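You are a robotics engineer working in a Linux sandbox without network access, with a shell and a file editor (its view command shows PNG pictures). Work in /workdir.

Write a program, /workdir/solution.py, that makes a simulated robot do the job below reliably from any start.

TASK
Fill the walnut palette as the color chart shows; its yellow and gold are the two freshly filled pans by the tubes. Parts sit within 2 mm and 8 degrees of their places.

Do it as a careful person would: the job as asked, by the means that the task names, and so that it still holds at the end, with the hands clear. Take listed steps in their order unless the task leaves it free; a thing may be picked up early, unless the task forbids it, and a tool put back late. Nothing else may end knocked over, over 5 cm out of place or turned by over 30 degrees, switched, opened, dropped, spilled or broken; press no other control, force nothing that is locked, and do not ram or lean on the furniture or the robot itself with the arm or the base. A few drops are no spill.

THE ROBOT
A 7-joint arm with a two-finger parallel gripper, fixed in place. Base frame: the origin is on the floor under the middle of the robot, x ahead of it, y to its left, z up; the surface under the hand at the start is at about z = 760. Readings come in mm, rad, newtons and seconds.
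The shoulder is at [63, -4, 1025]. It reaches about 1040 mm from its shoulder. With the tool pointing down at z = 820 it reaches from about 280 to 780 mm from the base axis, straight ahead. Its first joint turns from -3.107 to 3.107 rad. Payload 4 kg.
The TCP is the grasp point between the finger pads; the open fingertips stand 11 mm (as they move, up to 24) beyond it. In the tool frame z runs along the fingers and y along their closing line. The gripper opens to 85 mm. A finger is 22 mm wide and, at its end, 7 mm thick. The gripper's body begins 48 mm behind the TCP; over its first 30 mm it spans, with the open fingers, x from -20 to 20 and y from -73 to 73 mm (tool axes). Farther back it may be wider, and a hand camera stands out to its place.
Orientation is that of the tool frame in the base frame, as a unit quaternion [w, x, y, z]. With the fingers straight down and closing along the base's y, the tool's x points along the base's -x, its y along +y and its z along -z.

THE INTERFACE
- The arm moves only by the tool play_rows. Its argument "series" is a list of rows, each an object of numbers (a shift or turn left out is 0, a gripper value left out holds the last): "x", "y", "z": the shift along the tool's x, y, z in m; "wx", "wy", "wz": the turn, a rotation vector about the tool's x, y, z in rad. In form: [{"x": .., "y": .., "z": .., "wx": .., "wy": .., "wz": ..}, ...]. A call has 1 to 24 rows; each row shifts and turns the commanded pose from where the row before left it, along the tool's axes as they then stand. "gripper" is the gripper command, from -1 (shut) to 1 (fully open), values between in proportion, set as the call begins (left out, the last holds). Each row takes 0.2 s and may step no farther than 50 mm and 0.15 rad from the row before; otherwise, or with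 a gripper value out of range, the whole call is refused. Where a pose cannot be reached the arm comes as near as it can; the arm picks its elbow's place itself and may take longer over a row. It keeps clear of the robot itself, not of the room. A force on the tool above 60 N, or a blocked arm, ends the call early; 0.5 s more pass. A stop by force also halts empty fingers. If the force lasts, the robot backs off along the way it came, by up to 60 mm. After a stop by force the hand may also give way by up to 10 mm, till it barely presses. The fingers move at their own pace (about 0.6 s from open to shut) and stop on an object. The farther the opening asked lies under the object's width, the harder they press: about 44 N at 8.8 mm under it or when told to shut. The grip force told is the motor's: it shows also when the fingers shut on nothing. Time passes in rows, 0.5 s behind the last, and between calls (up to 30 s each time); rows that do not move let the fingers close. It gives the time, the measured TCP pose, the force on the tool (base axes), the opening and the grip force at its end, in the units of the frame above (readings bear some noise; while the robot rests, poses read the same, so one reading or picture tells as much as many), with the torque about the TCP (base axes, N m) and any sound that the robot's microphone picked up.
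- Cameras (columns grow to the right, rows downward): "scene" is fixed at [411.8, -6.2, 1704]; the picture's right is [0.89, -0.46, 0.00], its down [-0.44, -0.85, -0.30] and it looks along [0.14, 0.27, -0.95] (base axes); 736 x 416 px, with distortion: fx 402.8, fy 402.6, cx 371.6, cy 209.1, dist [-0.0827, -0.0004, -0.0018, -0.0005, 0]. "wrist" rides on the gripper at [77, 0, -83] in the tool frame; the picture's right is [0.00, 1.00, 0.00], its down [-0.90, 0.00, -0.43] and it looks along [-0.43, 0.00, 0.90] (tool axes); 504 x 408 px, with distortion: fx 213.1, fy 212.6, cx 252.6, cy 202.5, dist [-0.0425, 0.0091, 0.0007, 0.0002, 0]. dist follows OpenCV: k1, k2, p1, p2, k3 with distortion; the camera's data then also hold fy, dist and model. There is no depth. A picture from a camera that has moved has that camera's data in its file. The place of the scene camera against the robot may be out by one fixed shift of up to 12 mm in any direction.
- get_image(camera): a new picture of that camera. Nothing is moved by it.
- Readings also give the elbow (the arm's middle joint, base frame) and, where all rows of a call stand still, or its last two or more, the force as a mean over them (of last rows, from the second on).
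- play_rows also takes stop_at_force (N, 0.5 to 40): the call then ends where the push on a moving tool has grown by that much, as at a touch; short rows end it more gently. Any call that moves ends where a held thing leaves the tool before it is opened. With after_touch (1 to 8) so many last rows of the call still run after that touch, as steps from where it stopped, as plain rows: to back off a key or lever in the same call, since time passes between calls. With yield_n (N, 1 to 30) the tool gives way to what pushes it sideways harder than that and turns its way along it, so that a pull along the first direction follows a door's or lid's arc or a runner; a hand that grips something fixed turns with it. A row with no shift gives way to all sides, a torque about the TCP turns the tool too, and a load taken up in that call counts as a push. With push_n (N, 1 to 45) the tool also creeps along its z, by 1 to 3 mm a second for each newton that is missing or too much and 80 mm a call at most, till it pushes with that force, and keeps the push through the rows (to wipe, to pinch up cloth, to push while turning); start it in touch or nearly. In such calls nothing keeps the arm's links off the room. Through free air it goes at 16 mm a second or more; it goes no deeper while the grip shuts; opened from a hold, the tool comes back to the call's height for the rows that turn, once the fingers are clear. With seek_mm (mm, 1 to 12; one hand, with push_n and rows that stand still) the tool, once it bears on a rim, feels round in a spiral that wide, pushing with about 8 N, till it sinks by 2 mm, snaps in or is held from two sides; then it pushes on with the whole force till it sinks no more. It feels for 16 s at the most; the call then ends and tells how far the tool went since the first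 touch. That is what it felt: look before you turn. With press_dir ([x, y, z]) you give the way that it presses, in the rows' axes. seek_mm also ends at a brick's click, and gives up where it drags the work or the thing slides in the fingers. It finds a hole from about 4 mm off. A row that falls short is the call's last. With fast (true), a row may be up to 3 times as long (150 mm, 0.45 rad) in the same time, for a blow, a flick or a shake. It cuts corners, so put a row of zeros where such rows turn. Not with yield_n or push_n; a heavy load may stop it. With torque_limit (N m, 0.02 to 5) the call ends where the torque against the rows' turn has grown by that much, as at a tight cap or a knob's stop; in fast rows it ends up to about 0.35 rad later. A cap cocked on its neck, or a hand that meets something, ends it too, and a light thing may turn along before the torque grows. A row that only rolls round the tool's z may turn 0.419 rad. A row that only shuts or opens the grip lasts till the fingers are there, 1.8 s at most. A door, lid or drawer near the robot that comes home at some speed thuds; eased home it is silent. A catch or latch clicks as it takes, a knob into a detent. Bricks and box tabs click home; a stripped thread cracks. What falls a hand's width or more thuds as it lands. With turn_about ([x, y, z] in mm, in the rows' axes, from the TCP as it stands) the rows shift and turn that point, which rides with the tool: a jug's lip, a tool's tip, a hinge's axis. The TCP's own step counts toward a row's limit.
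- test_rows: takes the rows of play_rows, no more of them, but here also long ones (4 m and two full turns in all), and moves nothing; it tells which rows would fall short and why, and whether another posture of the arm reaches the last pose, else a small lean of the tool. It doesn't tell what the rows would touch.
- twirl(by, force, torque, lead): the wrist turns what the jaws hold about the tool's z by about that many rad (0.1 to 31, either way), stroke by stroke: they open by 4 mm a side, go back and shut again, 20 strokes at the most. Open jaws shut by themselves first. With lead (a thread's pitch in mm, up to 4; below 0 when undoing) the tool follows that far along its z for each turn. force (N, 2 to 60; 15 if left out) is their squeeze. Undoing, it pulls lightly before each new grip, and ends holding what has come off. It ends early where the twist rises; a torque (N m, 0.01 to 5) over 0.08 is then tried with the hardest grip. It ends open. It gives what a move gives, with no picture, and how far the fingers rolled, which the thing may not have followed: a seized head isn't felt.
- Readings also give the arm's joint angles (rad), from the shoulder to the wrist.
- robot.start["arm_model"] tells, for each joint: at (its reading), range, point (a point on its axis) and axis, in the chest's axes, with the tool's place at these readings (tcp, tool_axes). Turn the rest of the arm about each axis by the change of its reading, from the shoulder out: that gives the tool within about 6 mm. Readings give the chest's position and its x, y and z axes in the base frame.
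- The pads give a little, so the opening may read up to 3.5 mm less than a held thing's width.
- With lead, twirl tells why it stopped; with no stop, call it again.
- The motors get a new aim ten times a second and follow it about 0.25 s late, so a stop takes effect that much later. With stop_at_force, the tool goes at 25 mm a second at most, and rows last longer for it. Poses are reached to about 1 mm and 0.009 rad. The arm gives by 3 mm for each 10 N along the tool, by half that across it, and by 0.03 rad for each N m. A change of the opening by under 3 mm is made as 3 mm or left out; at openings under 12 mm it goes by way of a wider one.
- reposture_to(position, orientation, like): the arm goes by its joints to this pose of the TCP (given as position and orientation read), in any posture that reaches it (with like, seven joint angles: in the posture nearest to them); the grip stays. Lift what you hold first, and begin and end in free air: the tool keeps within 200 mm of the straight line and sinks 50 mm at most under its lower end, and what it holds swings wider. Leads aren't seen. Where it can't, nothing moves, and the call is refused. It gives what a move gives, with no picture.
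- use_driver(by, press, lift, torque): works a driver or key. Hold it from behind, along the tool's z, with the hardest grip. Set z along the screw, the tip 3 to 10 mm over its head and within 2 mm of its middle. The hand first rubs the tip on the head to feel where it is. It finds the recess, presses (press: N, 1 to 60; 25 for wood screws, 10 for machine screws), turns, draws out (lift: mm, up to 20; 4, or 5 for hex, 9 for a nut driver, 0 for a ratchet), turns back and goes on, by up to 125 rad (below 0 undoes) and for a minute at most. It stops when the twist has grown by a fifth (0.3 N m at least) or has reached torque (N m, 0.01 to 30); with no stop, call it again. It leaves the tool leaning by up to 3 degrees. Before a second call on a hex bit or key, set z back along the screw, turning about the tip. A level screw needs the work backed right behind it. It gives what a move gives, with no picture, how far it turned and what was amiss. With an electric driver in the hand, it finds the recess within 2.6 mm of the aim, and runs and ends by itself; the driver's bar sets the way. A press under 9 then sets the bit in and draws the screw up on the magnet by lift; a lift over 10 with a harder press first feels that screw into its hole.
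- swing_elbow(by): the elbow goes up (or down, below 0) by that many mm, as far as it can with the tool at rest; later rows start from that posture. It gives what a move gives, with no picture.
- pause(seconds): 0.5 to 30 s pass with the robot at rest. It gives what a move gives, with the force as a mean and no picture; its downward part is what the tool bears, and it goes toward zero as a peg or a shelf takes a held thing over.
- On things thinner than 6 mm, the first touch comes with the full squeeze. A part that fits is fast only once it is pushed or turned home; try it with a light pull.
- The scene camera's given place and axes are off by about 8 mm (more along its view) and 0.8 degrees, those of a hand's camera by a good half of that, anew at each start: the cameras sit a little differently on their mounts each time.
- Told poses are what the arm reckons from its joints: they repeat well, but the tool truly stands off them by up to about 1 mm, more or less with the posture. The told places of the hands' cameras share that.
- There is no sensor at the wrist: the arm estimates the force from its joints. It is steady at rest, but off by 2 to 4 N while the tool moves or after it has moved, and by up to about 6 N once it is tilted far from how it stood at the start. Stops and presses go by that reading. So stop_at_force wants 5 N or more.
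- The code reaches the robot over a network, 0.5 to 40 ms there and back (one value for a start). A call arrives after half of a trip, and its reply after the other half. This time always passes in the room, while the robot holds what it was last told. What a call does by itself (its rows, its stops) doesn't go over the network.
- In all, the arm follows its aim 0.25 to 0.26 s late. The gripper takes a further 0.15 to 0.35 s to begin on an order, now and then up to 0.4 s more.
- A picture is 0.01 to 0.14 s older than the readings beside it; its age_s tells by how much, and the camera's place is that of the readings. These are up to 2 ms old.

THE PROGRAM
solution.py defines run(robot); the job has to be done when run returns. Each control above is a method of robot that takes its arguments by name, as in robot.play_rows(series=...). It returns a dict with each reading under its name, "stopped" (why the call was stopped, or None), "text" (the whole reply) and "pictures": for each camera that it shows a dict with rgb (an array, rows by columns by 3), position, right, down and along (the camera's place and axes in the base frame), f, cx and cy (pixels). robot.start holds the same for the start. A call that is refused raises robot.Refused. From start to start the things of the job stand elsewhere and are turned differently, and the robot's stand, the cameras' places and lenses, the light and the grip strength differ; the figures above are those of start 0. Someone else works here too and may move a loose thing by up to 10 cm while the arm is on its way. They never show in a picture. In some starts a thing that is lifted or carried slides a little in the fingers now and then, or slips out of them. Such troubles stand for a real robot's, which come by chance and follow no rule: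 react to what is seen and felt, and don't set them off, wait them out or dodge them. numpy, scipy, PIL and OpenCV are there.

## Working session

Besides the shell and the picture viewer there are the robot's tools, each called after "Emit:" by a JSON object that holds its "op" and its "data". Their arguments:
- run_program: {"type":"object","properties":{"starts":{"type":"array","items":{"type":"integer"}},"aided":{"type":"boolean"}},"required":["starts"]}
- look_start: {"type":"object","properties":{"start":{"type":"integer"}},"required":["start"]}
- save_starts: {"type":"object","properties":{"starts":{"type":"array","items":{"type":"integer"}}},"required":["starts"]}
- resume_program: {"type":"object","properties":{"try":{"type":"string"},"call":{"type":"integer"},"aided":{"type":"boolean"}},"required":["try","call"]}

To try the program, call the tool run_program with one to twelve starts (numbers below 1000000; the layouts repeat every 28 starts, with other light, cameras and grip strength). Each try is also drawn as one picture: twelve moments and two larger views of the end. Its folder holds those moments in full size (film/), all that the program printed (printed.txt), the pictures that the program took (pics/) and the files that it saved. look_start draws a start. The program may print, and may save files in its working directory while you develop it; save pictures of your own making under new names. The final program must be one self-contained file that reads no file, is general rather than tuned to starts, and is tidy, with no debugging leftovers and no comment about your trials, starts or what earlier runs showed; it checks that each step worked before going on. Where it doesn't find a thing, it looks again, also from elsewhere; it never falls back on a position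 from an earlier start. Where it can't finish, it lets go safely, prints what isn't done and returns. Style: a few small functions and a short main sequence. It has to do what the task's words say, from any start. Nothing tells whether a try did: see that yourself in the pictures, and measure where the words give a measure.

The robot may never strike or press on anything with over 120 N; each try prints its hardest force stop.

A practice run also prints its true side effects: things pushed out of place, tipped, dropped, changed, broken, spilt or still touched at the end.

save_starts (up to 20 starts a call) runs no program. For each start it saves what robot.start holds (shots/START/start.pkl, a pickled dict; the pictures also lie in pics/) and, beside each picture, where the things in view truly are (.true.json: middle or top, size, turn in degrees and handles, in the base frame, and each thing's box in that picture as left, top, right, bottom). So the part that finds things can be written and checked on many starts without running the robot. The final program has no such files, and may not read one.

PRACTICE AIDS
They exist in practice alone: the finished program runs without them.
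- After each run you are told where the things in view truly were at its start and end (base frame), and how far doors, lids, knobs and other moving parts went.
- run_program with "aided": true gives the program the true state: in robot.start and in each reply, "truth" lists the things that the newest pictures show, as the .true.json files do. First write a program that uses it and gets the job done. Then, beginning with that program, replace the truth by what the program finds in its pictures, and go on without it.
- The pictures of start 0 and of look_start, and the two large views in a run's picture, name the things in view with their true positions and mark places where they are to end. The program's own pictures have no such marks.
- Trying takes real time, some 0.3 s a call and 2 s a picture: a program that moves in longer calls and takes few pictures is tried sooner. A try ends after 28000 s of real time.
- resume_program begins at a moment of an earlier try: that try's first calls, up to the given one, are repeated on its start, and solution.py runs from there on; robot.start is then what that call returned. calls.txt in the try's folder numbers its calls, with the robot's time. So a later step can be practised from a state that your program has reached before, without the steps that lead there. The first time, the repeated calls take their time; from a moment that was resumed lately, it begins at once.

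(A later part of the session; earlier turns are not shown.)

Emit:
{"op": "run_program", "data": {"starts": [6000,6001,6002,6003,6004,6005,6006,6007,6008,6009,6010,6011]}}

```text
start 6000: the program ran to its end; ended at 732 s after 548 calls; force stops 0; side effects: none; picture: runs/049_start6000/film.png
truly, at the start (base frame, mm): arylide yellow deep half pan middle [583.0, 405.0, 765.0], turned 45.0 degrees; quinacridone gold half pan middle [548.0, 476.0, 765.0], turned -15.0 degrees; scarlet half pan middle [656.0, 218.0, 771.0], turned 46.0 degrees; rose half pan middle [353.0, 431.0, 771.0], turned 42.0 degrees; violet half pan middle [696.0, 150.0, 771.0], turned -46.0 degrees; cobalt half pan middle [502.0, 108.0, 768.0], turned 157.0 degrees; olive half pan middle [366.0, 508.0, 771.0], turned 54.0 degrees; slate half pan middle [305.0, 320.0, 771.0], turned 68.0 degrees; lemon whole pan middle [684.0, 66.0, 769.0], turned -121.0 degrees; orange whole pan middle [398.0, 476.0, 771.0], turned 42.0 degrees; crimson whole pan middle [607.0, 188.0, 771.0], turned -132.0 degrees; prussian whole pan middle [315.0, 492.0, 771.0], turned -14.0 degrees; turquoise whole pan middle [596.0, 94.0, 771.0], turned 37.0 degrees; emerald whole pan middle [255.0, 370.0, 771.0], turned -64.0 degrees; chestnut whole pan middle [430.0, 444.0, 771.0], turned 36.0 degrees; black whole pan middle [643.0, 141.0, 771.0], turned 54.0 degrees
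truly, at the end (base frame, mm): arylide yellow deep half pan middle [475.0, 406.0, 782.0], turned 45.0 degrees; quinacridone gold half pan middle [491.0, 391.0, 782.0], turned -134.0 degrees; scarlet half pan middle [506.0, 376.0, 782.0], turned 46.0 degrees; rose half pan middle [522.0, 360.0, 782.0], turned -134.0 degrees; violet half pan middle [538.0, 344.0, 782.0], turned -134.0 degrees; cobalt half pan middle [553.0, 329.0, 782.0], turned -134.0 degrees; olive half pan middle [569.0, 314.0, 782.0], turned 46.0 degrees; slate half pan middle [585.0, 298.0, 782.0], turned -134.0 degrees; lemon whole pan middle [447.0, 379.0, 782.0], turned -134.0 degrees; orange whole pan middle [463.0, 362.0, 782.0], turned -134.0 degrees; crimson whole pan middle [478.0, 347.0, 782.0], turned -134.0 degrees; prussian whole pan middle [494.0, 332.0, 782.0], turned -134.0 degrees; turquoise whole pan middle [509.0, 316.0, 782.0], turned 46.0 degrees; emerald whole pan middle [525.0, 301.0, 782.0], turned 45.0 degrees; chestnut whole pan middle [541.0, 285.0, 782.0], turned 45.0 degrees; black whole pan middle [556.0, 270.0, 782.0], turned -134.0 degrees
The palette is filled.

start 6001: the program ran to its end; ended at 677 s after 508 calls; force stops 0; side effects: none; picture: runs/049_start6001/film.png
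truly, at the start (base frame, mm): arylide yellow deep half pan middle [455.0, 385.0, 765.0], turned 49.0 degrees; quinacridone gold half pan middle [354.0, 504.0, 765.0], turned 115.0 degrees; scarlet half pan middle [515.0, 218.0, 771.0], turned 46.0 degrees; rose half pan middle [211.0, 431.0, 771.0], turned 42.0 degrees; violet half pan middle [605.0, 165.0, 771.0], turned -171.0 degrees; cobalt half pan middle [423.0, 126.0, 771.0], turned 43.0 degrees; olive half pan middle [272.0, 522.0, 768.0], turned -33.0 degrees; slate half pan middle [200.0, 333.0, 771.0], turned 17.0 degrees; lemon whole pan middle [508.0, 69.0, 771.0], turned -111.0 degrees; orange whole pan middle [241.0, 460.0, 771.0], turned -134.0 degrees; crimson whole pan middle [470.0, 173.0, 771.0], turned 48.0 degrees; prussian whole pan middle [140.0, 454.0, 771.0], turned -165.0 degrees; turquoise whole pan middle [455.0, 94.0, 771.0], turned 37.0 degrees; emerald whole pan middle [144.0, 359.0, 771.0], turned -41.0 degrees; chestnut whole pan middle [288.0, 444.0, 771.0], turned 36.0 degrees; black whole pan middle [501.0, 141.0, 771.0], turned 54.0 degrees
truly, at the end (base frame, mm): arylide yellow deep half pan middle [334.0, 406.0, 782.0], turned 46.0 degrees; quinacridone gold half pan middle [350.0, 391.0, 782.0], turned 46.0 degrees; scarlet half pan middle [365.0, 376.0, 782.0], turned 45.0 degrees; rose half pan middle [381.0, 360.0, 782.0], turned -134.0 degrees; violet half pan middle [397.0, 344.0, 782.0], turned 46.0 degrees; cobalt half pan middle [413.0, 329.0, 782.0], turned -134.0 degrees; olive half pan middle [427.0, 313.0, 782.0], turned 46.0 degrees; slate half pan middle [443.0, 297.0, 782.0], turned 46.0 degrees; lemon whole pan middle [306.0, 378.0, 782.0], turned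 -134.0 degrees; orange whole pan middle [322.0, 362.0, 782.0], turned 46.0 degrees; crimson whole pan middle [337.0, 347.0, 782.0], turned 46.0 degrees; prussian whole pan middle [353.0, 332.0, 782.0], turned 46.0 degrees; turquoise whole pan middle [368.0, 316.0, 782.0], turned 46.0 degrees; emerald whole pan middle [384.0, 300.0, 782.0], turned 46.0 degrees; chestnut whole pan middle [399.0, 285.0, 782.0], turned 46.0 degrees; black whole pan middle [415.0, 270.0, 782.0], turned -134.0 degrees
The palette is filled.

start 6002: the program ran to its end; ended at 691 s after 521 calls; force stops 0; side effects: none; picture: runs/049_start6002/film.png
truly, at the start (base frame, mm): arylide yellow deep half pan middle [586.0, 24.0, 765.0], turned 148.0 degrees; quinacridone gold half pan middle [570.0, -17.0, 765.0], turned 5.0 degrees; scarlet half pan middle [504.0, -278.0, 770.0], turned -113.0 degrees; rose half pan middle [404.0, 105.0, 771.0], turned -3.0 degrees; violet half pan middle [484.0, -375.0, 771.0], turned 117.0 degrees; cobalt half pan middle [339.0, -242.0, 771.0], turned -17.0 degrees; olive half pan middle [468.0, 150.0, 771.0], turned 9.0 degrees; slate half pan middle [338.0, 60.0, 771.0], turned 2.0 degrees; lemon whole pan middle [359.0, -370.0, 771.0], turned 69.0 degrees; orange whole pan middle [485.0, 115.0, 771.0], turned -1.0 degrees; crimson whole pan middle [404.0, -260.0, 771.0], turned 3.0 degrees; prussian whole pan middle [420.0, 151.0, 771.0], turned 41.0 degrees; turquoise whole pan middle [308.0, -347.0, 771.0], turned 22.0 degrees; emerald whole pan middle [287.0, 82.0, 770.0], turned 82.0 degrees; chestnut whole pan middle [468.0, 60.0, 771.0], turned -9.0 degrees; black whole pan middle [404.0, -305.0, 771.0], turned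 9.0 degrees
truly, at the end (base frame, mm): arylide yellow deep half pan middle [474.0, 1.0, 782.0], turned 1.0 degrees; quinacridone gold half pan middle [474.0, -21.0, 782.0], turned 0.0 degrees; scarlet half pan middle [474.0, -44.0, 782.0], turned -180.0 degrees; rose half pan middle [475.0, -65.0, 782.0], turned 179.0 degrees; violet half pan middle [475.0, -88.0, 782.0], turned 0.0 degrees; cobalt half pan middle [474.0, -110.0, 782.0], turned -179.0 degrees; olive half pan middle [474.0, -132.0, 782.0], turned 0.0 degrees; slate half pan middle [474.0, -153.0, 782.0], turned 1.0 degrees; lemon whole pan middle [434.0, 1.0, 782.0], turned 0.0 degrees; orange whole pan middle [433.0, -21.0, 782.0], turned -180.0 degrees; crimson whole pan middle [434.0, -43.0, 782.0], turned 0.0 degrees; prussian whole pan middle [434.0, -66.0, 782.0], turned 1.0 degrees; turquoise whole pan middle [433.0, -87.0, 782.0], turned 0.0 degrees; emerald whole pan middle [434.0, -109.0, 782.0], turned 180.0 degrees; chestnut whole pan middle [435.0, -132.0, 782.0], turned 0.0 degrees; black whole pan middle [433.0, -154.0, 782.0], turned -180.0 degrees
The palette is filled.

start 6003: the program ran to its end; ended at 683 s after 496 calls; force stops 0; side effects: none; picture: runs/049_start6003/film.png
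truly, at the start (base frame, mm): arylide yellow deep half pan middle [453.0, 373.0, 765.0], turned -113.0 degrees; quinacridone gold half pan middle [524.0, 306.0, 765.0], turned 132.0 degrees; scarlet half pan middle [585.0, 147.0, 771.0], turned 46.0 degrees; rose half pan middle [282.0, 360.0, 771.0], turned 42.0 degrees; violet half pan middle [646.0, 64.0, 771.0], turned 100.0 degrees; cobalt half pan middle [494.0, 55.0, 771.0], turned 43.0 degrees; olive half pan middle [307.0, 458.0, 771.0], turned -85.0 degrees; slate half pan middle [233.0, 257.0, 771.0], turned 60.0 degrees; lemon whole pan middle [595.0, 13.0, 771.0], turned 16.0 degrees; orange whole pan middle [356.0, 434.0, 769.0], turned 57.0 degrees; crimson whole pan middle [551.0, 117.0, 771.0], turned -53.0 degrees; prussian whole pan middle [230.0, 408.0, 771.0], turned -136.0 degrees; turquoise whole pan middle [542.0, 33.0, 771.0], turned -116.0 degrees; emerald whole pan middle [220.0, 333.0, 771.0], turned 135.0 degrees; chestnut whole pan middle [349.0, 362.0, 771.0], turned -165.0 degrees; black whole pan middle [572.0, 70.0, 771.0], turned 54.0 degrees
truly, at the end (base frame, mm): arylide yellow deep half pan middle [404.0, 336.0, 782.0], turned -135.0 degrees; quinacridone gold half pan middle [420.0, 321.0, 782.0], turned 44.0 degrees; scarlet half pan middle [436.0, 305.0, 782.0], turned 45.0 degrees; rose half pan middle [451.0, 289.0, 782.0], turned -135.0 degrees; violet half pan middle [467.0, 273.0, 782.0], turned 45.0 degrees; cobalt half pan middle [483.0, 258.0, 782.0], turned -135.0 degrees; olive half pan middle [499.0, 243.0, 782.0], turned 45.0 degrees; slate half pan middle [514.0, 227.0, 782.0], turned -135.0 degrees; lemon whole pan middle [377.0, 308.0, 782.0], turned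 44.0 degrees; orange whole pan middle [393.0, 292.0, 782.0], turned -135.0 degrees; crimson whole pan middle [408.0, 276.0, 782.0], turned -135.0 degrees; prussian whole pan middle [423.0, 261.0, 782.0], turned 45.0 degrees; turquoise whole pan middle [438.0, 245.0, 782.0], turned -135.0 degrees; emerald whole pan middle [455.0, 230.0, 782.0], turned -135.0 degrees; chestnut whole pan middle [470.0, 214.0, 782.0], turned -135.0 degrees; black whole pan middle [485.0, 198.0, 782.0], turned -136.0 degrees
The palette is filled.

start 6004: the program ran to its end; ended at 701 s after 509 calls; force stops 0; side effects: none; picture: runs/049_start6004/film.png
truly, at the start (base frame, mm): arylide yellow deep half pan middle [564.0, 417.0, 765.0], turned -128.0 degrees; quinacridone gold half pan middle [628.0, 430.0, 765.0], turned 57.0 degrees; scarlet half pan middle [691.0, 183.0, 771.0], turned 46.0 degrees; rose half pan middle [388.0, 395.0, 771.0], turned 42.0 degrees; violet half pan middle [755.0, 119.0, 771.0], turned 43.0 degrees; cobalt half pan middle [584.0, 35.0, 770.0], turned -174.0 degrees; olive half pan middle [402.0, 496.0, 771.0], turned 3.0 degrees; slate half pan middle [349.0, 303.0, 771.0], turned -21.0 degrees; lemon whole pan middle [736.0, 65.0, 771.0], turned -74.0 degrees; orange whole pan middle [433.0, 441.0, 771.0], turned 42.0 degrees; crimson whole pan middle [646.0, 137.0, 771.0], turned 48.0 degrees; prussian whole pan middle [322.0, 429.0, 771.0], turned -6.0 degrees; turquoise whole pan middle [631.0, 59.0, 771.0], turned 37.0 degrees; emerald whole pan middle [341.0, 349.0, 771.0], turned 51.0 degrees; chestnut whole pan middle [465.0, 409.0, 771.0], turned 36.0 degrees; black whole pan middle [678.0, 106.0, 771.0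], turned 54.0 degrees
truly, at the end (base frame, mm): arylide yellow deep half pan middle [510.0, 371.0, 782.0], turned -134.0 degrees; quinacridone gold half pan middle [527.0, 356.0, 782.0], turned -134.0 degrees; scarlet half pan middle [542.0, 341.0, 782.0], turned 45.0 degrees; rose half pan middle [558.0, 325.0, 782.0], turned -135.0 degrees; violet half pan middle [573.0, 309.0, 782.0], turned 45.0 degrees; cobalt half pan middle [589.0, 294.0, 782.0], turned 45.0 degrees; olive half pan middle [605.0, 278.0, 782.0], turned 45.0 degrees; slate half pan middle [620.0, 262.0, 782.0], turned 45.0 degrees; lemon whole pan middle [483.0, 343.0, 782.0], turned -135.0 degrees; orange whole pan middle [498.0, 328.0, 782.0], turned -135.0 degrees; crimson whole pan middle [514.0, 312.0, 782.0], turned 45.0 degrees; prussian whole pan middle [529.0, 296.0, 782.0], turned -135.0 degrees; turquoise whole pan middle [545.0, 281.0, 782.0], turned 45.0 degrees; emerald whole pan middle [561.0, 265.0, 782.0], turned 46.0 degrees; chestnut whole pan middle [576.0, 249.0, 782.0], turned 46.0 degrees; black whole pan middle [592.0, 234.0, 782.0], turned -134.0 degrees
The palette is filled.

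start 6005: the program ran to its end; ended at 795 s after 578 calls; force stops 0; side effects: none; picture: runs/049_start6005/film.png
truly, at the start (base frame, mm): arylide yellow deep half pan middle [512.0, 418.0, 765.0], turned 25.0 degrees; quinacridone gold half pan middle [535.0, 324.0, 765.0], turned 26.0 degrees; scarlet half pan middle [621.0, 112.0, 771.0], turned 46.0 degrees; rose half pan middle [288.0, 293.0, 771.0], turned -125.0 degrees; violet half pan middle [712.0, 19.0, 765.0], turned 41.0 degrees; cobalt half pan middle [467.0, 1.0, 768.0], turned 144.0 degrees; olive half pan middle [317.0, 386.0, 771.0], turned -123.0 degrees; slate half pan middle [303.0, 246.0, 771.0], turned 47.0 degrees; lemon whole pan middle [622.0, -30.0, 771.0], turned -118.0 degrees; orange whole pan middle [370.0, 401.0, 771.0], turned -48.0 degrees; crimson whole pan middle [576.0, 67.0, 771.0], turned 48.0 degrees; prussian whole pan middle [258.0, 323.0, 771.0], turned -48.0 degrees; turquoise whole pan middle [561.0, -12.0, 771.0], turned 37.0 degrees; emerald whole pan middle [238.0, 279.0, 771.0], turned -113.0 degrees; chestnut whole pan middle [394.0, 338.0, 771.0], turned 36.0 degrees; black whole pan middle [607.0, 35.0, 771.0], turned 54.0 degrees
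truly, at the end (base frame, mm): arylide yellow deep half pan middle [440.0, 301.0, 782.0], turned -135.0 degrees; quinacridone gold half pan middle [456.0, 285.0, 782.0], turned -136.0 degrees; scarlet half pan middle [472.0, 270.0, 782.0], turned 45.0 degrees; rose half pan middle [487.0, 254.0, 782.0], turned -135.0 degrees; violet half pan middle [503.0, 239.0, 782.0], turned -135.0 degrees; cobalt half pan middle [518.0, 222.0, 782.0], turned -136.0 degrees; olive half pan middle [534.0, 207.0, 782.0], turned 46.0 degrees; slate half pan middle [549.0, 192.0, 782.0], turned -135.0 degrees; lemon whole pan middle [412.0, 272.0, 782.0], turned -135.0 degrees; orange whole pan middle [427.0, 257.0, 782.0], turned -135.0 degrees; crimson whole pan middle [443.0, 241.0, 782.0], turned 45.0 degrees; prussian whole pan middle [458.0, 226.0, 782.0], turned -135.0 degrees; turquoise whole pan middle [474.0, 210.0, 782.0], turned 45.0 degrees; emerald whole pan middle [490.0, 194.0, 782.0], turned 45.0 degrees; chestnut whole pan middle [506.0, 179.0, 782.0], turned 45.0 degrees; black whole pan middle [521.0, 164.0, 782.0], turned -135.0 degrees
violet: a move fell short (stopped in row 7: the held thing left the tool; the commanded pose is now the measured one)
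The palette is filled.

start 6006: the program ran to its end; ended at 717 s after 540 calls; force stops 0; side effects: none; picture: runs/049_start6006/film.png
truly, at the start (base frame, mm): arylide yellow deep half pan middle [415.0, 596.0, 765.0], turned 27.0 degrees; quinacridone gold half pan middle [522.0, 536.0, 765.0], turned 57.0 degrees; scarlet half pan middle [585.0, 288.0, 771.0], turned 46.0 degrees; rose half pan middle [282.0, 501.0, 771.0], turned 42.0 degrees; violet half pan middle [669.0, 260.0, 768.0], turned 141.0 degrees; cobalt half pan middle [494.0, 197.0, 771.0], turned 43.0 degrees; olive half pan middle [296.0, 578.0, 771.0], turned 54.0 degrees; slate half pan middle [254.0, 422.0, 771.0], turned -42.0 degrees; lemon whole pan middle [628.0, 190.0, 771.0], turned -16.0 degrees; orange whole pan middle [372.0, 564.0, 769.0], turned -93.0 degrees; crimson whole pan middle [540.0, 243.0, 771.0], turned 48.0 degrees; prussian whole pan middle [198.0, 536.0, 769.0], turned -151.0 degrees; turquoise whole pan middle [486.0, 141.0, 771.0], turned -84.0 degrees; emerald whole pan middle [206.0, 461.0, 771.0], turned -4.0 degrees; chestnut whole pan middle [382.0, 516.0, 771.0], turned -130.0 degrees; black whole pan middle [572.0, 211.0, 771.0], turned 54.0 degrees
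truly, at the end (base frame, mm): arylide yellow deep half pan middle [405.0, 477.0, 782.0], turned -136.0 degrees; quinacridone gold half pan middle [421.0, 462.0, 782.0], turned -136.0 degrees; scarlet half pan middle [436.0, 446.0, 782.0], turned 45.0 degrees; rose half pan middle [451.0, 431.0, 782.0], turned -135.0 degrees; violet half pan middle [467.0, 415.0, 782.0], turned 45.0 degrees; cobalt half pan middle [483.0, 399.0, 782.0], turned -135.0 degrees; olive half pan middle [498.0, 384.0, 782.0], turned 44.0 degrees; slate half pan middle [514.0, 368.0, 782.0], turned 45.0 degrees; lemon whole pan middle [376.0, 449.0, 782.0], turned -136.0 degrees; orange whole pan middle [392.0, 434.0, 782.0], turned 45.0 degrees; crimson whole pan middle [407.0, 418.0, 782.0], turned 44.0 degrees; prussian whole pan middle [424.0, 402.0, 782.0], turned 45.0 degrees; turquoise whole pan middle [439.0, 387.0, 782.0], turned -136.0 degrees; emerald whole pan middle [455.0, 371.0, 782.0], turned 44.0 degrees; chestnut whole pan middle [470.0, 356.0, 782.0], turned -136.0 degrees; black whole pan middle [485.0, 340.0, 782.0], turned -136.0 degrees
The palette is filled.

start 6007: the program ran to its end; ended at 842 s after 623 calls; force stops 0; side effects: none; picture: runs/049_start6007/film.png
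truly, at the start (base frame, mm): arylide yellow deep half pan middle [564.0, -39.0, 765.0], turned -144.0 degrees; quinacridone gold half pan middle [598.0, -90.0, 765.0], turned 12.0 degrees; scarlet half pan middle [468.0, -310.0, 771.0], turned 1.0 degrees; rose half pan middle [404.0, 55.0, 771.0], turned -3.0 degrees; violet half pan middle [455.0, -434.0, 769.0], turned -85.0 degrees; cobalt half pan middle [349.0, -275.0, 771.0], turned -170.0 degrees; olive half pan middle [497.0, 118.0, 771.0], turned -108.0 degrees; slate half pan middle [338.0, 10.0, 771.0], turned 2.0 degrees; lemon whole pan middle [368.0, -437.0, 769.0], turned 22.0 degrees; orange whole pan middle [468.0, 55.0, 771.0], turned -3.0 degrees; crimson whole pan middle [384.0, -316.0, 771.0], turned -23.0 degrees; prussian whole pan middle [406.0, 125.0, 771.0], turned 66.0 degrees; turquoise whole pan middle [302.0, -398.0, 771.0], turned -56.0 degrees; emerald whole pan middle [308.0, 74.0, 771.0], turned -4.0 degrees; chestnut whole pan middle [506.0, 11.0, 770.0], turned 161.0 degrees; black whole pan middle [404.0, -355.0, 771.0], turned 9.0 degrees
truly, at the end (base frame, mm): arylide yellow deep half pan middle [474.0, -49.0, 782.0], turned 1.0 degrees; quinacridone gold half pan middle [473.0, -71.0, 782.0], turned -180.0 degrees; scarlet half pan middle [474.0, -92.0, 782.0], turned 0.0 degrees; rose half pan middle [473.0, -115.0, 782.0], turned 180.0 degrees; violet half pan middle [474.0, -137.0, 782.0], turned 0.0 degrees; cobalt half pan middle [474.0, -159.0, 782.0], turned 0.0 degrees; olive half pan middle [474.0, -181.0, 782.0], turned 0.0 degrees; slate half pan middle [474.0, -203.0, 782.0], turned 0.0 degrees; lemon whole pan middle [434.0, -49.0, 782.0], turned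 1.0 degrees; orange whole pan middle [434.0, -71.0, 782.0], turned -180.0 degrees; crimson whole pan middle [434.0, -93.0, 782.0], turned 0.0 degrees; prussian whole pan middle [433.0, -115.0, 782.0], turned 0.0 degrees; turquoise whole pan middle [433.0, -138.0, 782.0], turned 0.0 degrees; emerald whole pan middle [434.0, -159.0, 782.0], turned 0.0 degrees; chestnut whole pan middle [435.0, -182.0, 782.0], turned -180.0 degrees; black whole pan middle [433.0, -203.0, 782.0], turned 180.0 degrees
turquoise: a move fell short (stopped in row 10: the held thing left the tool; the commanded pose is now the measured one)
The palette is filled.

start 6008: the program ran to its end; ended at 666 s after 501 calls; force stops 0; side effects: none; picture: runs/049_start6008/film.png
truly, at the start (base frame, mm): arylide yellow deep half pan middle [541.0, -162.0, 765.0], turned 176.0 degrees; quinacridone gold half pan middle [560.0, -11.0, 765.0], turned 14.0 degrees; scarlet half pan middle [446.0, -310.0, 771.0], turned 66.0 degrees; rose half pan middle [404.0, 55.0, 771.0], turned -3.0 degrees; violet half pan middle [509.0, -415.0, 771.0], turned -142.0 degrees; cobalt half pan middle [287.0, -335.0, 770.0], turned 107.0 degrees; olive half pan middle [468.0, 100.0, 771.0], turned 9.0 degrees; slate half pan middle [323.0, 1.0, 771.0], turned 177.0 degrees; lemon whole pan middle [427.0, -417.0, 771.0], turned -1.0 degrees; orange whole pan middle [468.0, 55.0, 771.0], turned -3.0 degrees; crimson whole pan middle [404.0, -310.0, 771.0], turned 3.0 degrees; prussian whole pan middle [387.0, 119.0, 771.0], turned 117.0 degrees; turquoise whole pan middle [323.0, -384.0, 771.0], turned -50.0 degrees; emerald whole pan middle [316.0, 64.0, 771.0], turned 155.0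 degrees; chestnut whole pan middle [491.0, 15.0, 771.0], turned 163.0 degrees; black whole pan middle [404.0, -355.0, 771.0], turned 9.0 degrees
truly, at the end (base frame, mm): arylide yellow deep half pan middle [473.0, -49.0, 782.0], turned 180.0 degrees; quinacridone gold half pan middle [474.0, -71.0, 782.0], turned 1.0 degrees; scarlet half pan middle [474.0, -93.0, 782.0], turned 0.0 degrees; rose half pan middle [474.0, -114.0, 782.0], turned 180.0 degrees; violet half pan middle [474.0, -137.0, 782.0], turned 0.0 degrees; cobalt half pan middle [474.0, -159.0, 782.0], turned -180.0 degrees; olive half pan middle [475.0, -181.0, 782.0], turned 1.0 degrees; slate half pan middle [474.0, -203.0, 782.0], turned -179.0 degrees; lemon whole pan middle [435.0, -49.0, 782.0], turned 0.0 degrees; orange whole pan middle [434.0, -70.0, 782.0], turned -180.0 degrees; crimson whole pan middle [434.0, -92.0, 782.0], turned 0.0 degrees; prussian whole pan middle [434.0, -115.0, 782.0], turned 1.0 degrees; turquoise whole pan middle [434.0, -137.0, 782.0], turned 1.0 degrees; emerald whole pan middle [434.0, -159.0, 782.0], turned -180.0 degrees; chestnut whole pan middle [434.0, -181.0, 782.0], turned -179.0 degrees; black whole pan middle [434.0, -203.0, 782.0], turned -179.0 degrees
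The palette is filled.

start 6009: the program ran to its end; ended at 664 s after 507 calls; force stops 0; side effects: none; picture: runs/049_start6009/film.png
truly, at the start (base frame, mm): arylide yellow deep half pan middle [517.0, 408.0, 765.0], turned 132.0 degrees; quinacridone gold half pan middle [533.0, 367.0, 765.0], turned 95.0 degrees; scarlet half pan middle [640.0, 145.0, 771.0], turned -164.0 degrees; rose half pan middle [353.0, 360.0, 771.0], turned 42.0 degrees; violet half pan middle [720.0, 84.0, 771.0], turned 43.0 degrees; cobalt half pan middle [581.0, 77.0, 771.0], turned 135.0 degrees; olive half pan middle [366.0, 437.0, 771.0], turned 54.0 degrees; slate half pan middle [366.0, 297.0, 771.0], turned 105.0 degrees; lemon whole pan middle [718.0, 26.0, 769.0], turned -85.0 degrees; orange whole pan middle [398.0, 405.0, 771.0], turned 42.0 degrees; crimson whole pan middle [611.0, 102.0, 771.0], turned 48.0 degrees; prussian whole pan middle [321.0, 392.0, 771.0], turned 38.0 degrees; turquoise whole pan middle [552.0, 2.0, 771.0], turned 93.0 degrees; emerald whole pan middle [277.0, 273.0, 770.0], turned 43.0 degrees; chestnut whole pan middle [430.0, 374.0, 771.0], turned 36.0 degrees; black whole pan middle [643.0, 70.0, 771.0], turned 54.0 degrees
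truly, at the end (base frame, mm): arylide yellow deep half pan middle [476.0, 336.0, 782.0], turned 46.0 degrees; quinacridone gold half pan middle [491.0, 320.0, 782.0], turned 45.0 degrees; scarlet half pan middle [507.0, 305.0, 782.0], turned -135.0 degrees; rose half pan middle [522.0, 289.0, 782.0], turned -135.0 degrees; violet half pan middle [538.0, 274.0, 782.0], turned 45.0 degrees; cobalt half pan middle [554.0, 258.0, 782.0], turned -134.0 degrees; olive half pan middle [570.0, 243.0, 782.0], turned 45.0 degrees; slate half pan middle [585.0, 227.0, 782.0], turned -135.0 degrees; lemon whole pan middle [447.0, 308.0, 782.0], turned -135.0 degrees; orange whole pan middle [463.0, 292.0, 782.0], turned -134.0 degrees; crimson whole pan middle [479.0, 276.0, 782.0], turned 46.0 degrees; prussian whole pan middle [494.0, 260.0, 782.0], turned -135.0 degrees; turquoise whole pan middle [509.0, 246.0, 782.0], turned 45.0 degrees; emerald whole pan middle [526.0, 231.0, 782.0], turned 45.0 degrees; chestnut whole pan middle [541.0, 215.0, 782.0], turned 45.0 degrees; black whole pan middle [556.0, 199.0, 782.0], turned -135.0 degrees
The palette is filled.

start 6010: the program ran to its end; ended at 832 s after 618 calls; force stops 0; side effects: none; picture: runs/049_start6010/film.png
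truly, at the start (base frame, mm): arylide yellow deep half pan middle [552.0, -59.0, 765.0], turned 128.0 degrees; quinacridone gold half pan middle [598.0, -140.0, 765.0], turned 12.0 degrees; scarlet half pan middle [495.0, -369.0, 771.0], turned 128.0 degrees; rose half pan middle [384.0, -5.0, 771.0], turned -50.0 degrees; violet half pan middle [470.0, -465.0, 771.0], turned 98.0 degrees; cobalt half pan middle [282.0, -378.0, 768.0], turned -70.0 degrees; olive half pan middle [495.0, 53.0, 771.0], turned -80.0 degrees; slate half pan middle [285.0, -28.0, 769.0], turned -179.0 degrees; lemon whole pan middle [376.0, -447.0, 771.0], turned -108.0 degrees; orange whole pan middle [468.0, 5.0, 771.0], turned -3.0 degrees; crimson whole pan middle [419.0, -364.0, 771.0], turned -101.0 degrees; prussian whole pan middle [442.0, 90.0, 769.0], turned -31.0 degrees; turquoise whole pan middle [338.0, -405.0, 771.0], turned -8.0 degrees; emerald whole pan middle [338.0, 5.0, 771.0], turned 6.0 degrees; chestnut whole pan middle [468.0, -40.0, 771.0], turned -9.0 degrees; black whole pan middle [404.0, -405.0, 771.0], turned 9.0 degrees
truly, at the end (base frame, mm): arylide yellow deep half pan middle [473.0, -98.0, 782.0], turned -1.0 degrees; quinacridone gold half pan middle [473.0, -121.0, 782.0], turned -1.0 degrees; scarlet half pan middle [474.0, -143.0, 782.0], turned 0.0 degrees; rose half pan middle [473.0, -165.0, 782.0], turned -179.0 degrees; violet half pan middle [473.0, -187.0, 782.0], turned 0.0 degrees; cobalt half pan middle [474.0, -209.0, 782.0], turned 0.0 degrees; olive half pan middle [474.0, -231.0, 782.0], turned 0.0 degrees; slate half pan middle [473.0, -253.0, 782.0], turned 0.0 degrees; lemon whole pan middle [433.0, -99.0, 782.0], turned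 -180.0 degrees; orange whole pan middle [433.0, -122.0, 782.0], turned 180.0 degrees; crimson whole pan middle [433.0, -143.0, 782.0], turned -180.0 degrees; prussian whole pan middle [433.0, -164.0, 782.0], turned 180.0 degrees; turquoise whole pan middle [433.0, -187.0, 782.0], turned -1.0 degrees; emerald whole pan middle [433.0, -209.0, 782.0], turned 179.0 degrees; chestnut whole pan middle [434.0, -232.0, 782.0], turned 0.0 degrees; black whole pan middle [434.0, -253.0, 782.0], turned 179.0 degrees
The palette is filled.

start 6011: the program ran to its end; ended at 726 s after 540 calls; force stops 0; side effects: none; picture: runs/049_start6011/film.png
truly, at the start (base frame, mm): arylide yellow deep half pan middle [551.0, -50.0, 765.0], turned 9.0 degrees; quinacridone gold half pan middle [552.0, 43.0, 765.0], turned -6.0 degrees; scarlet half pan middle [510.0, -247.0, 765.0], turned 90.0 degrees; rose half pan middle [404.0, 105.0, 771.0], turned -3.0 degrees; violet half pan middle [472.0, -390.0, 768.0], turned 104.0 degrees; cobalt half pan middle [331.0, -234.0, 771.0], turned -41.0 degrees; olive half pan middle [499.0, 170.0, 771.0], turned -122.0 degrees; slate half pan middle [310.0, 65.0, 771.0], turned -63.0 degrees; lemon whole pan middle [404.0, -350.0, 771.0], turned 3.0 degrees; orange whole pan middle [468.0, 105.0, 771.0], turned -3.0 degrees; crimson whole pan middle [404.0, -260.0, 771.0], turned 3.0 degrees; prussian whole pan middle [354.0, 145.0, 771.0], turned 26.0 degrees; turquoise whole pan middle [280.0, -331.0, 769.0], turned -138.0 degrees; emerald whole pan middle [338.0, 105.0, 771.0], turned 6.0 degrees; chestnut whole pan middle [450.0, 66.0, 771.0], turned 83.0 degrees; black whole pan middle [404.0, -305.0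, 771.0], turned 9.0 degrees
truly, at the end (base frame, mm): arylide yellow deep half pan middle [474.0, 1.0, 782.0], turned 1.0 degrees; quinacridone gold half pan middle [473.0, -21.0, 782.0], turned -178.0 degrees; scarlet half pan middle [474.0, -43.0, 782.0], turned 0.0 degrees; rose half pan middle [474.0, -65.0, 782.0], turned -180.0 degrees; violet half pan middle [474.0, -87.0, 782.0], turned -180.0 degrees; cobalt half pan middle [474.0, -109.0, 782.0], turned 180.0 degrees; olive half pan middle [474.0, -131.0, 782.0], turned 0.0 degrees; slate half pan middle [474.0, -153.0, 782.0], turned 0.0 degrees; lemon whole pan middle [434.0, 1.0, 782.0], turned 0.0 degrees; orange whole pan middle [434.0, -21.0, 782.0], turned -179.0 degrees; crimson whole pan middle [433.0, -43.0, 782.0], turned 0.0 degrees; prussian whole pan middle [433.0, -65.0, 782.0], turned -179.0 degrees; turquoise whole pan middle [433.0, -87.0, 782.0], turned 1.0 degrees; emerald whole pan middle [434.0, -109.0, 782.0], turned 1.0 degrees; chestnut whole pan middle [434.0, -131.0, 782.0], turned -179.0 degrees; black whole pan middle [434.0, -153.0, 782.0], turned -179.0 degrees
The palette is filled.
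```

```bash
cd /workdir; cat /tmp/ends.py; python3 /tmp/ends.py 049; ls runs/049_start6000 runs/049_start6000/film
```

```text
import glob,sys,cv2,numpy as np,os
ims=[]
for d in sorted(glob.glob(f'/workdir/runs/{sys.argv[1]}_start*')):
    f=sorted(glob.glob(d+'/pics/*_wrist.png'),key=lambda s:int(os.path.basename(s).split('_')[0]))[-1]
    im=cv2.imread(f)[20:250]
    im=np.clip(im*(110/im.mean())**0.6,0,255).astype(np.uint8)
    cv2.putText(im,d.split('start')[-1],(5,20),0,0.6,(255,255,255),2); ims.append(im)
ims+=[0*ims[0]]*(-len(ims)%3)
cv2.imwrite('/tmp/a.png',np.vstack([np.hstack(ims[i:i+3]) for i in range(0,len(ims),3)]))
runs/049_start6000:
calls.txt
film
film.png
pics
printed.txt
solution.py

runs/049_start6000/film:
00_0s.png
01_25s.png
02_69s.png
03_95s.png
04_138s.png
05_172s.png
06_239s.png
07_297s.png
08_414s.png
09_511s.png
10_665s.png
11_732s.png
```

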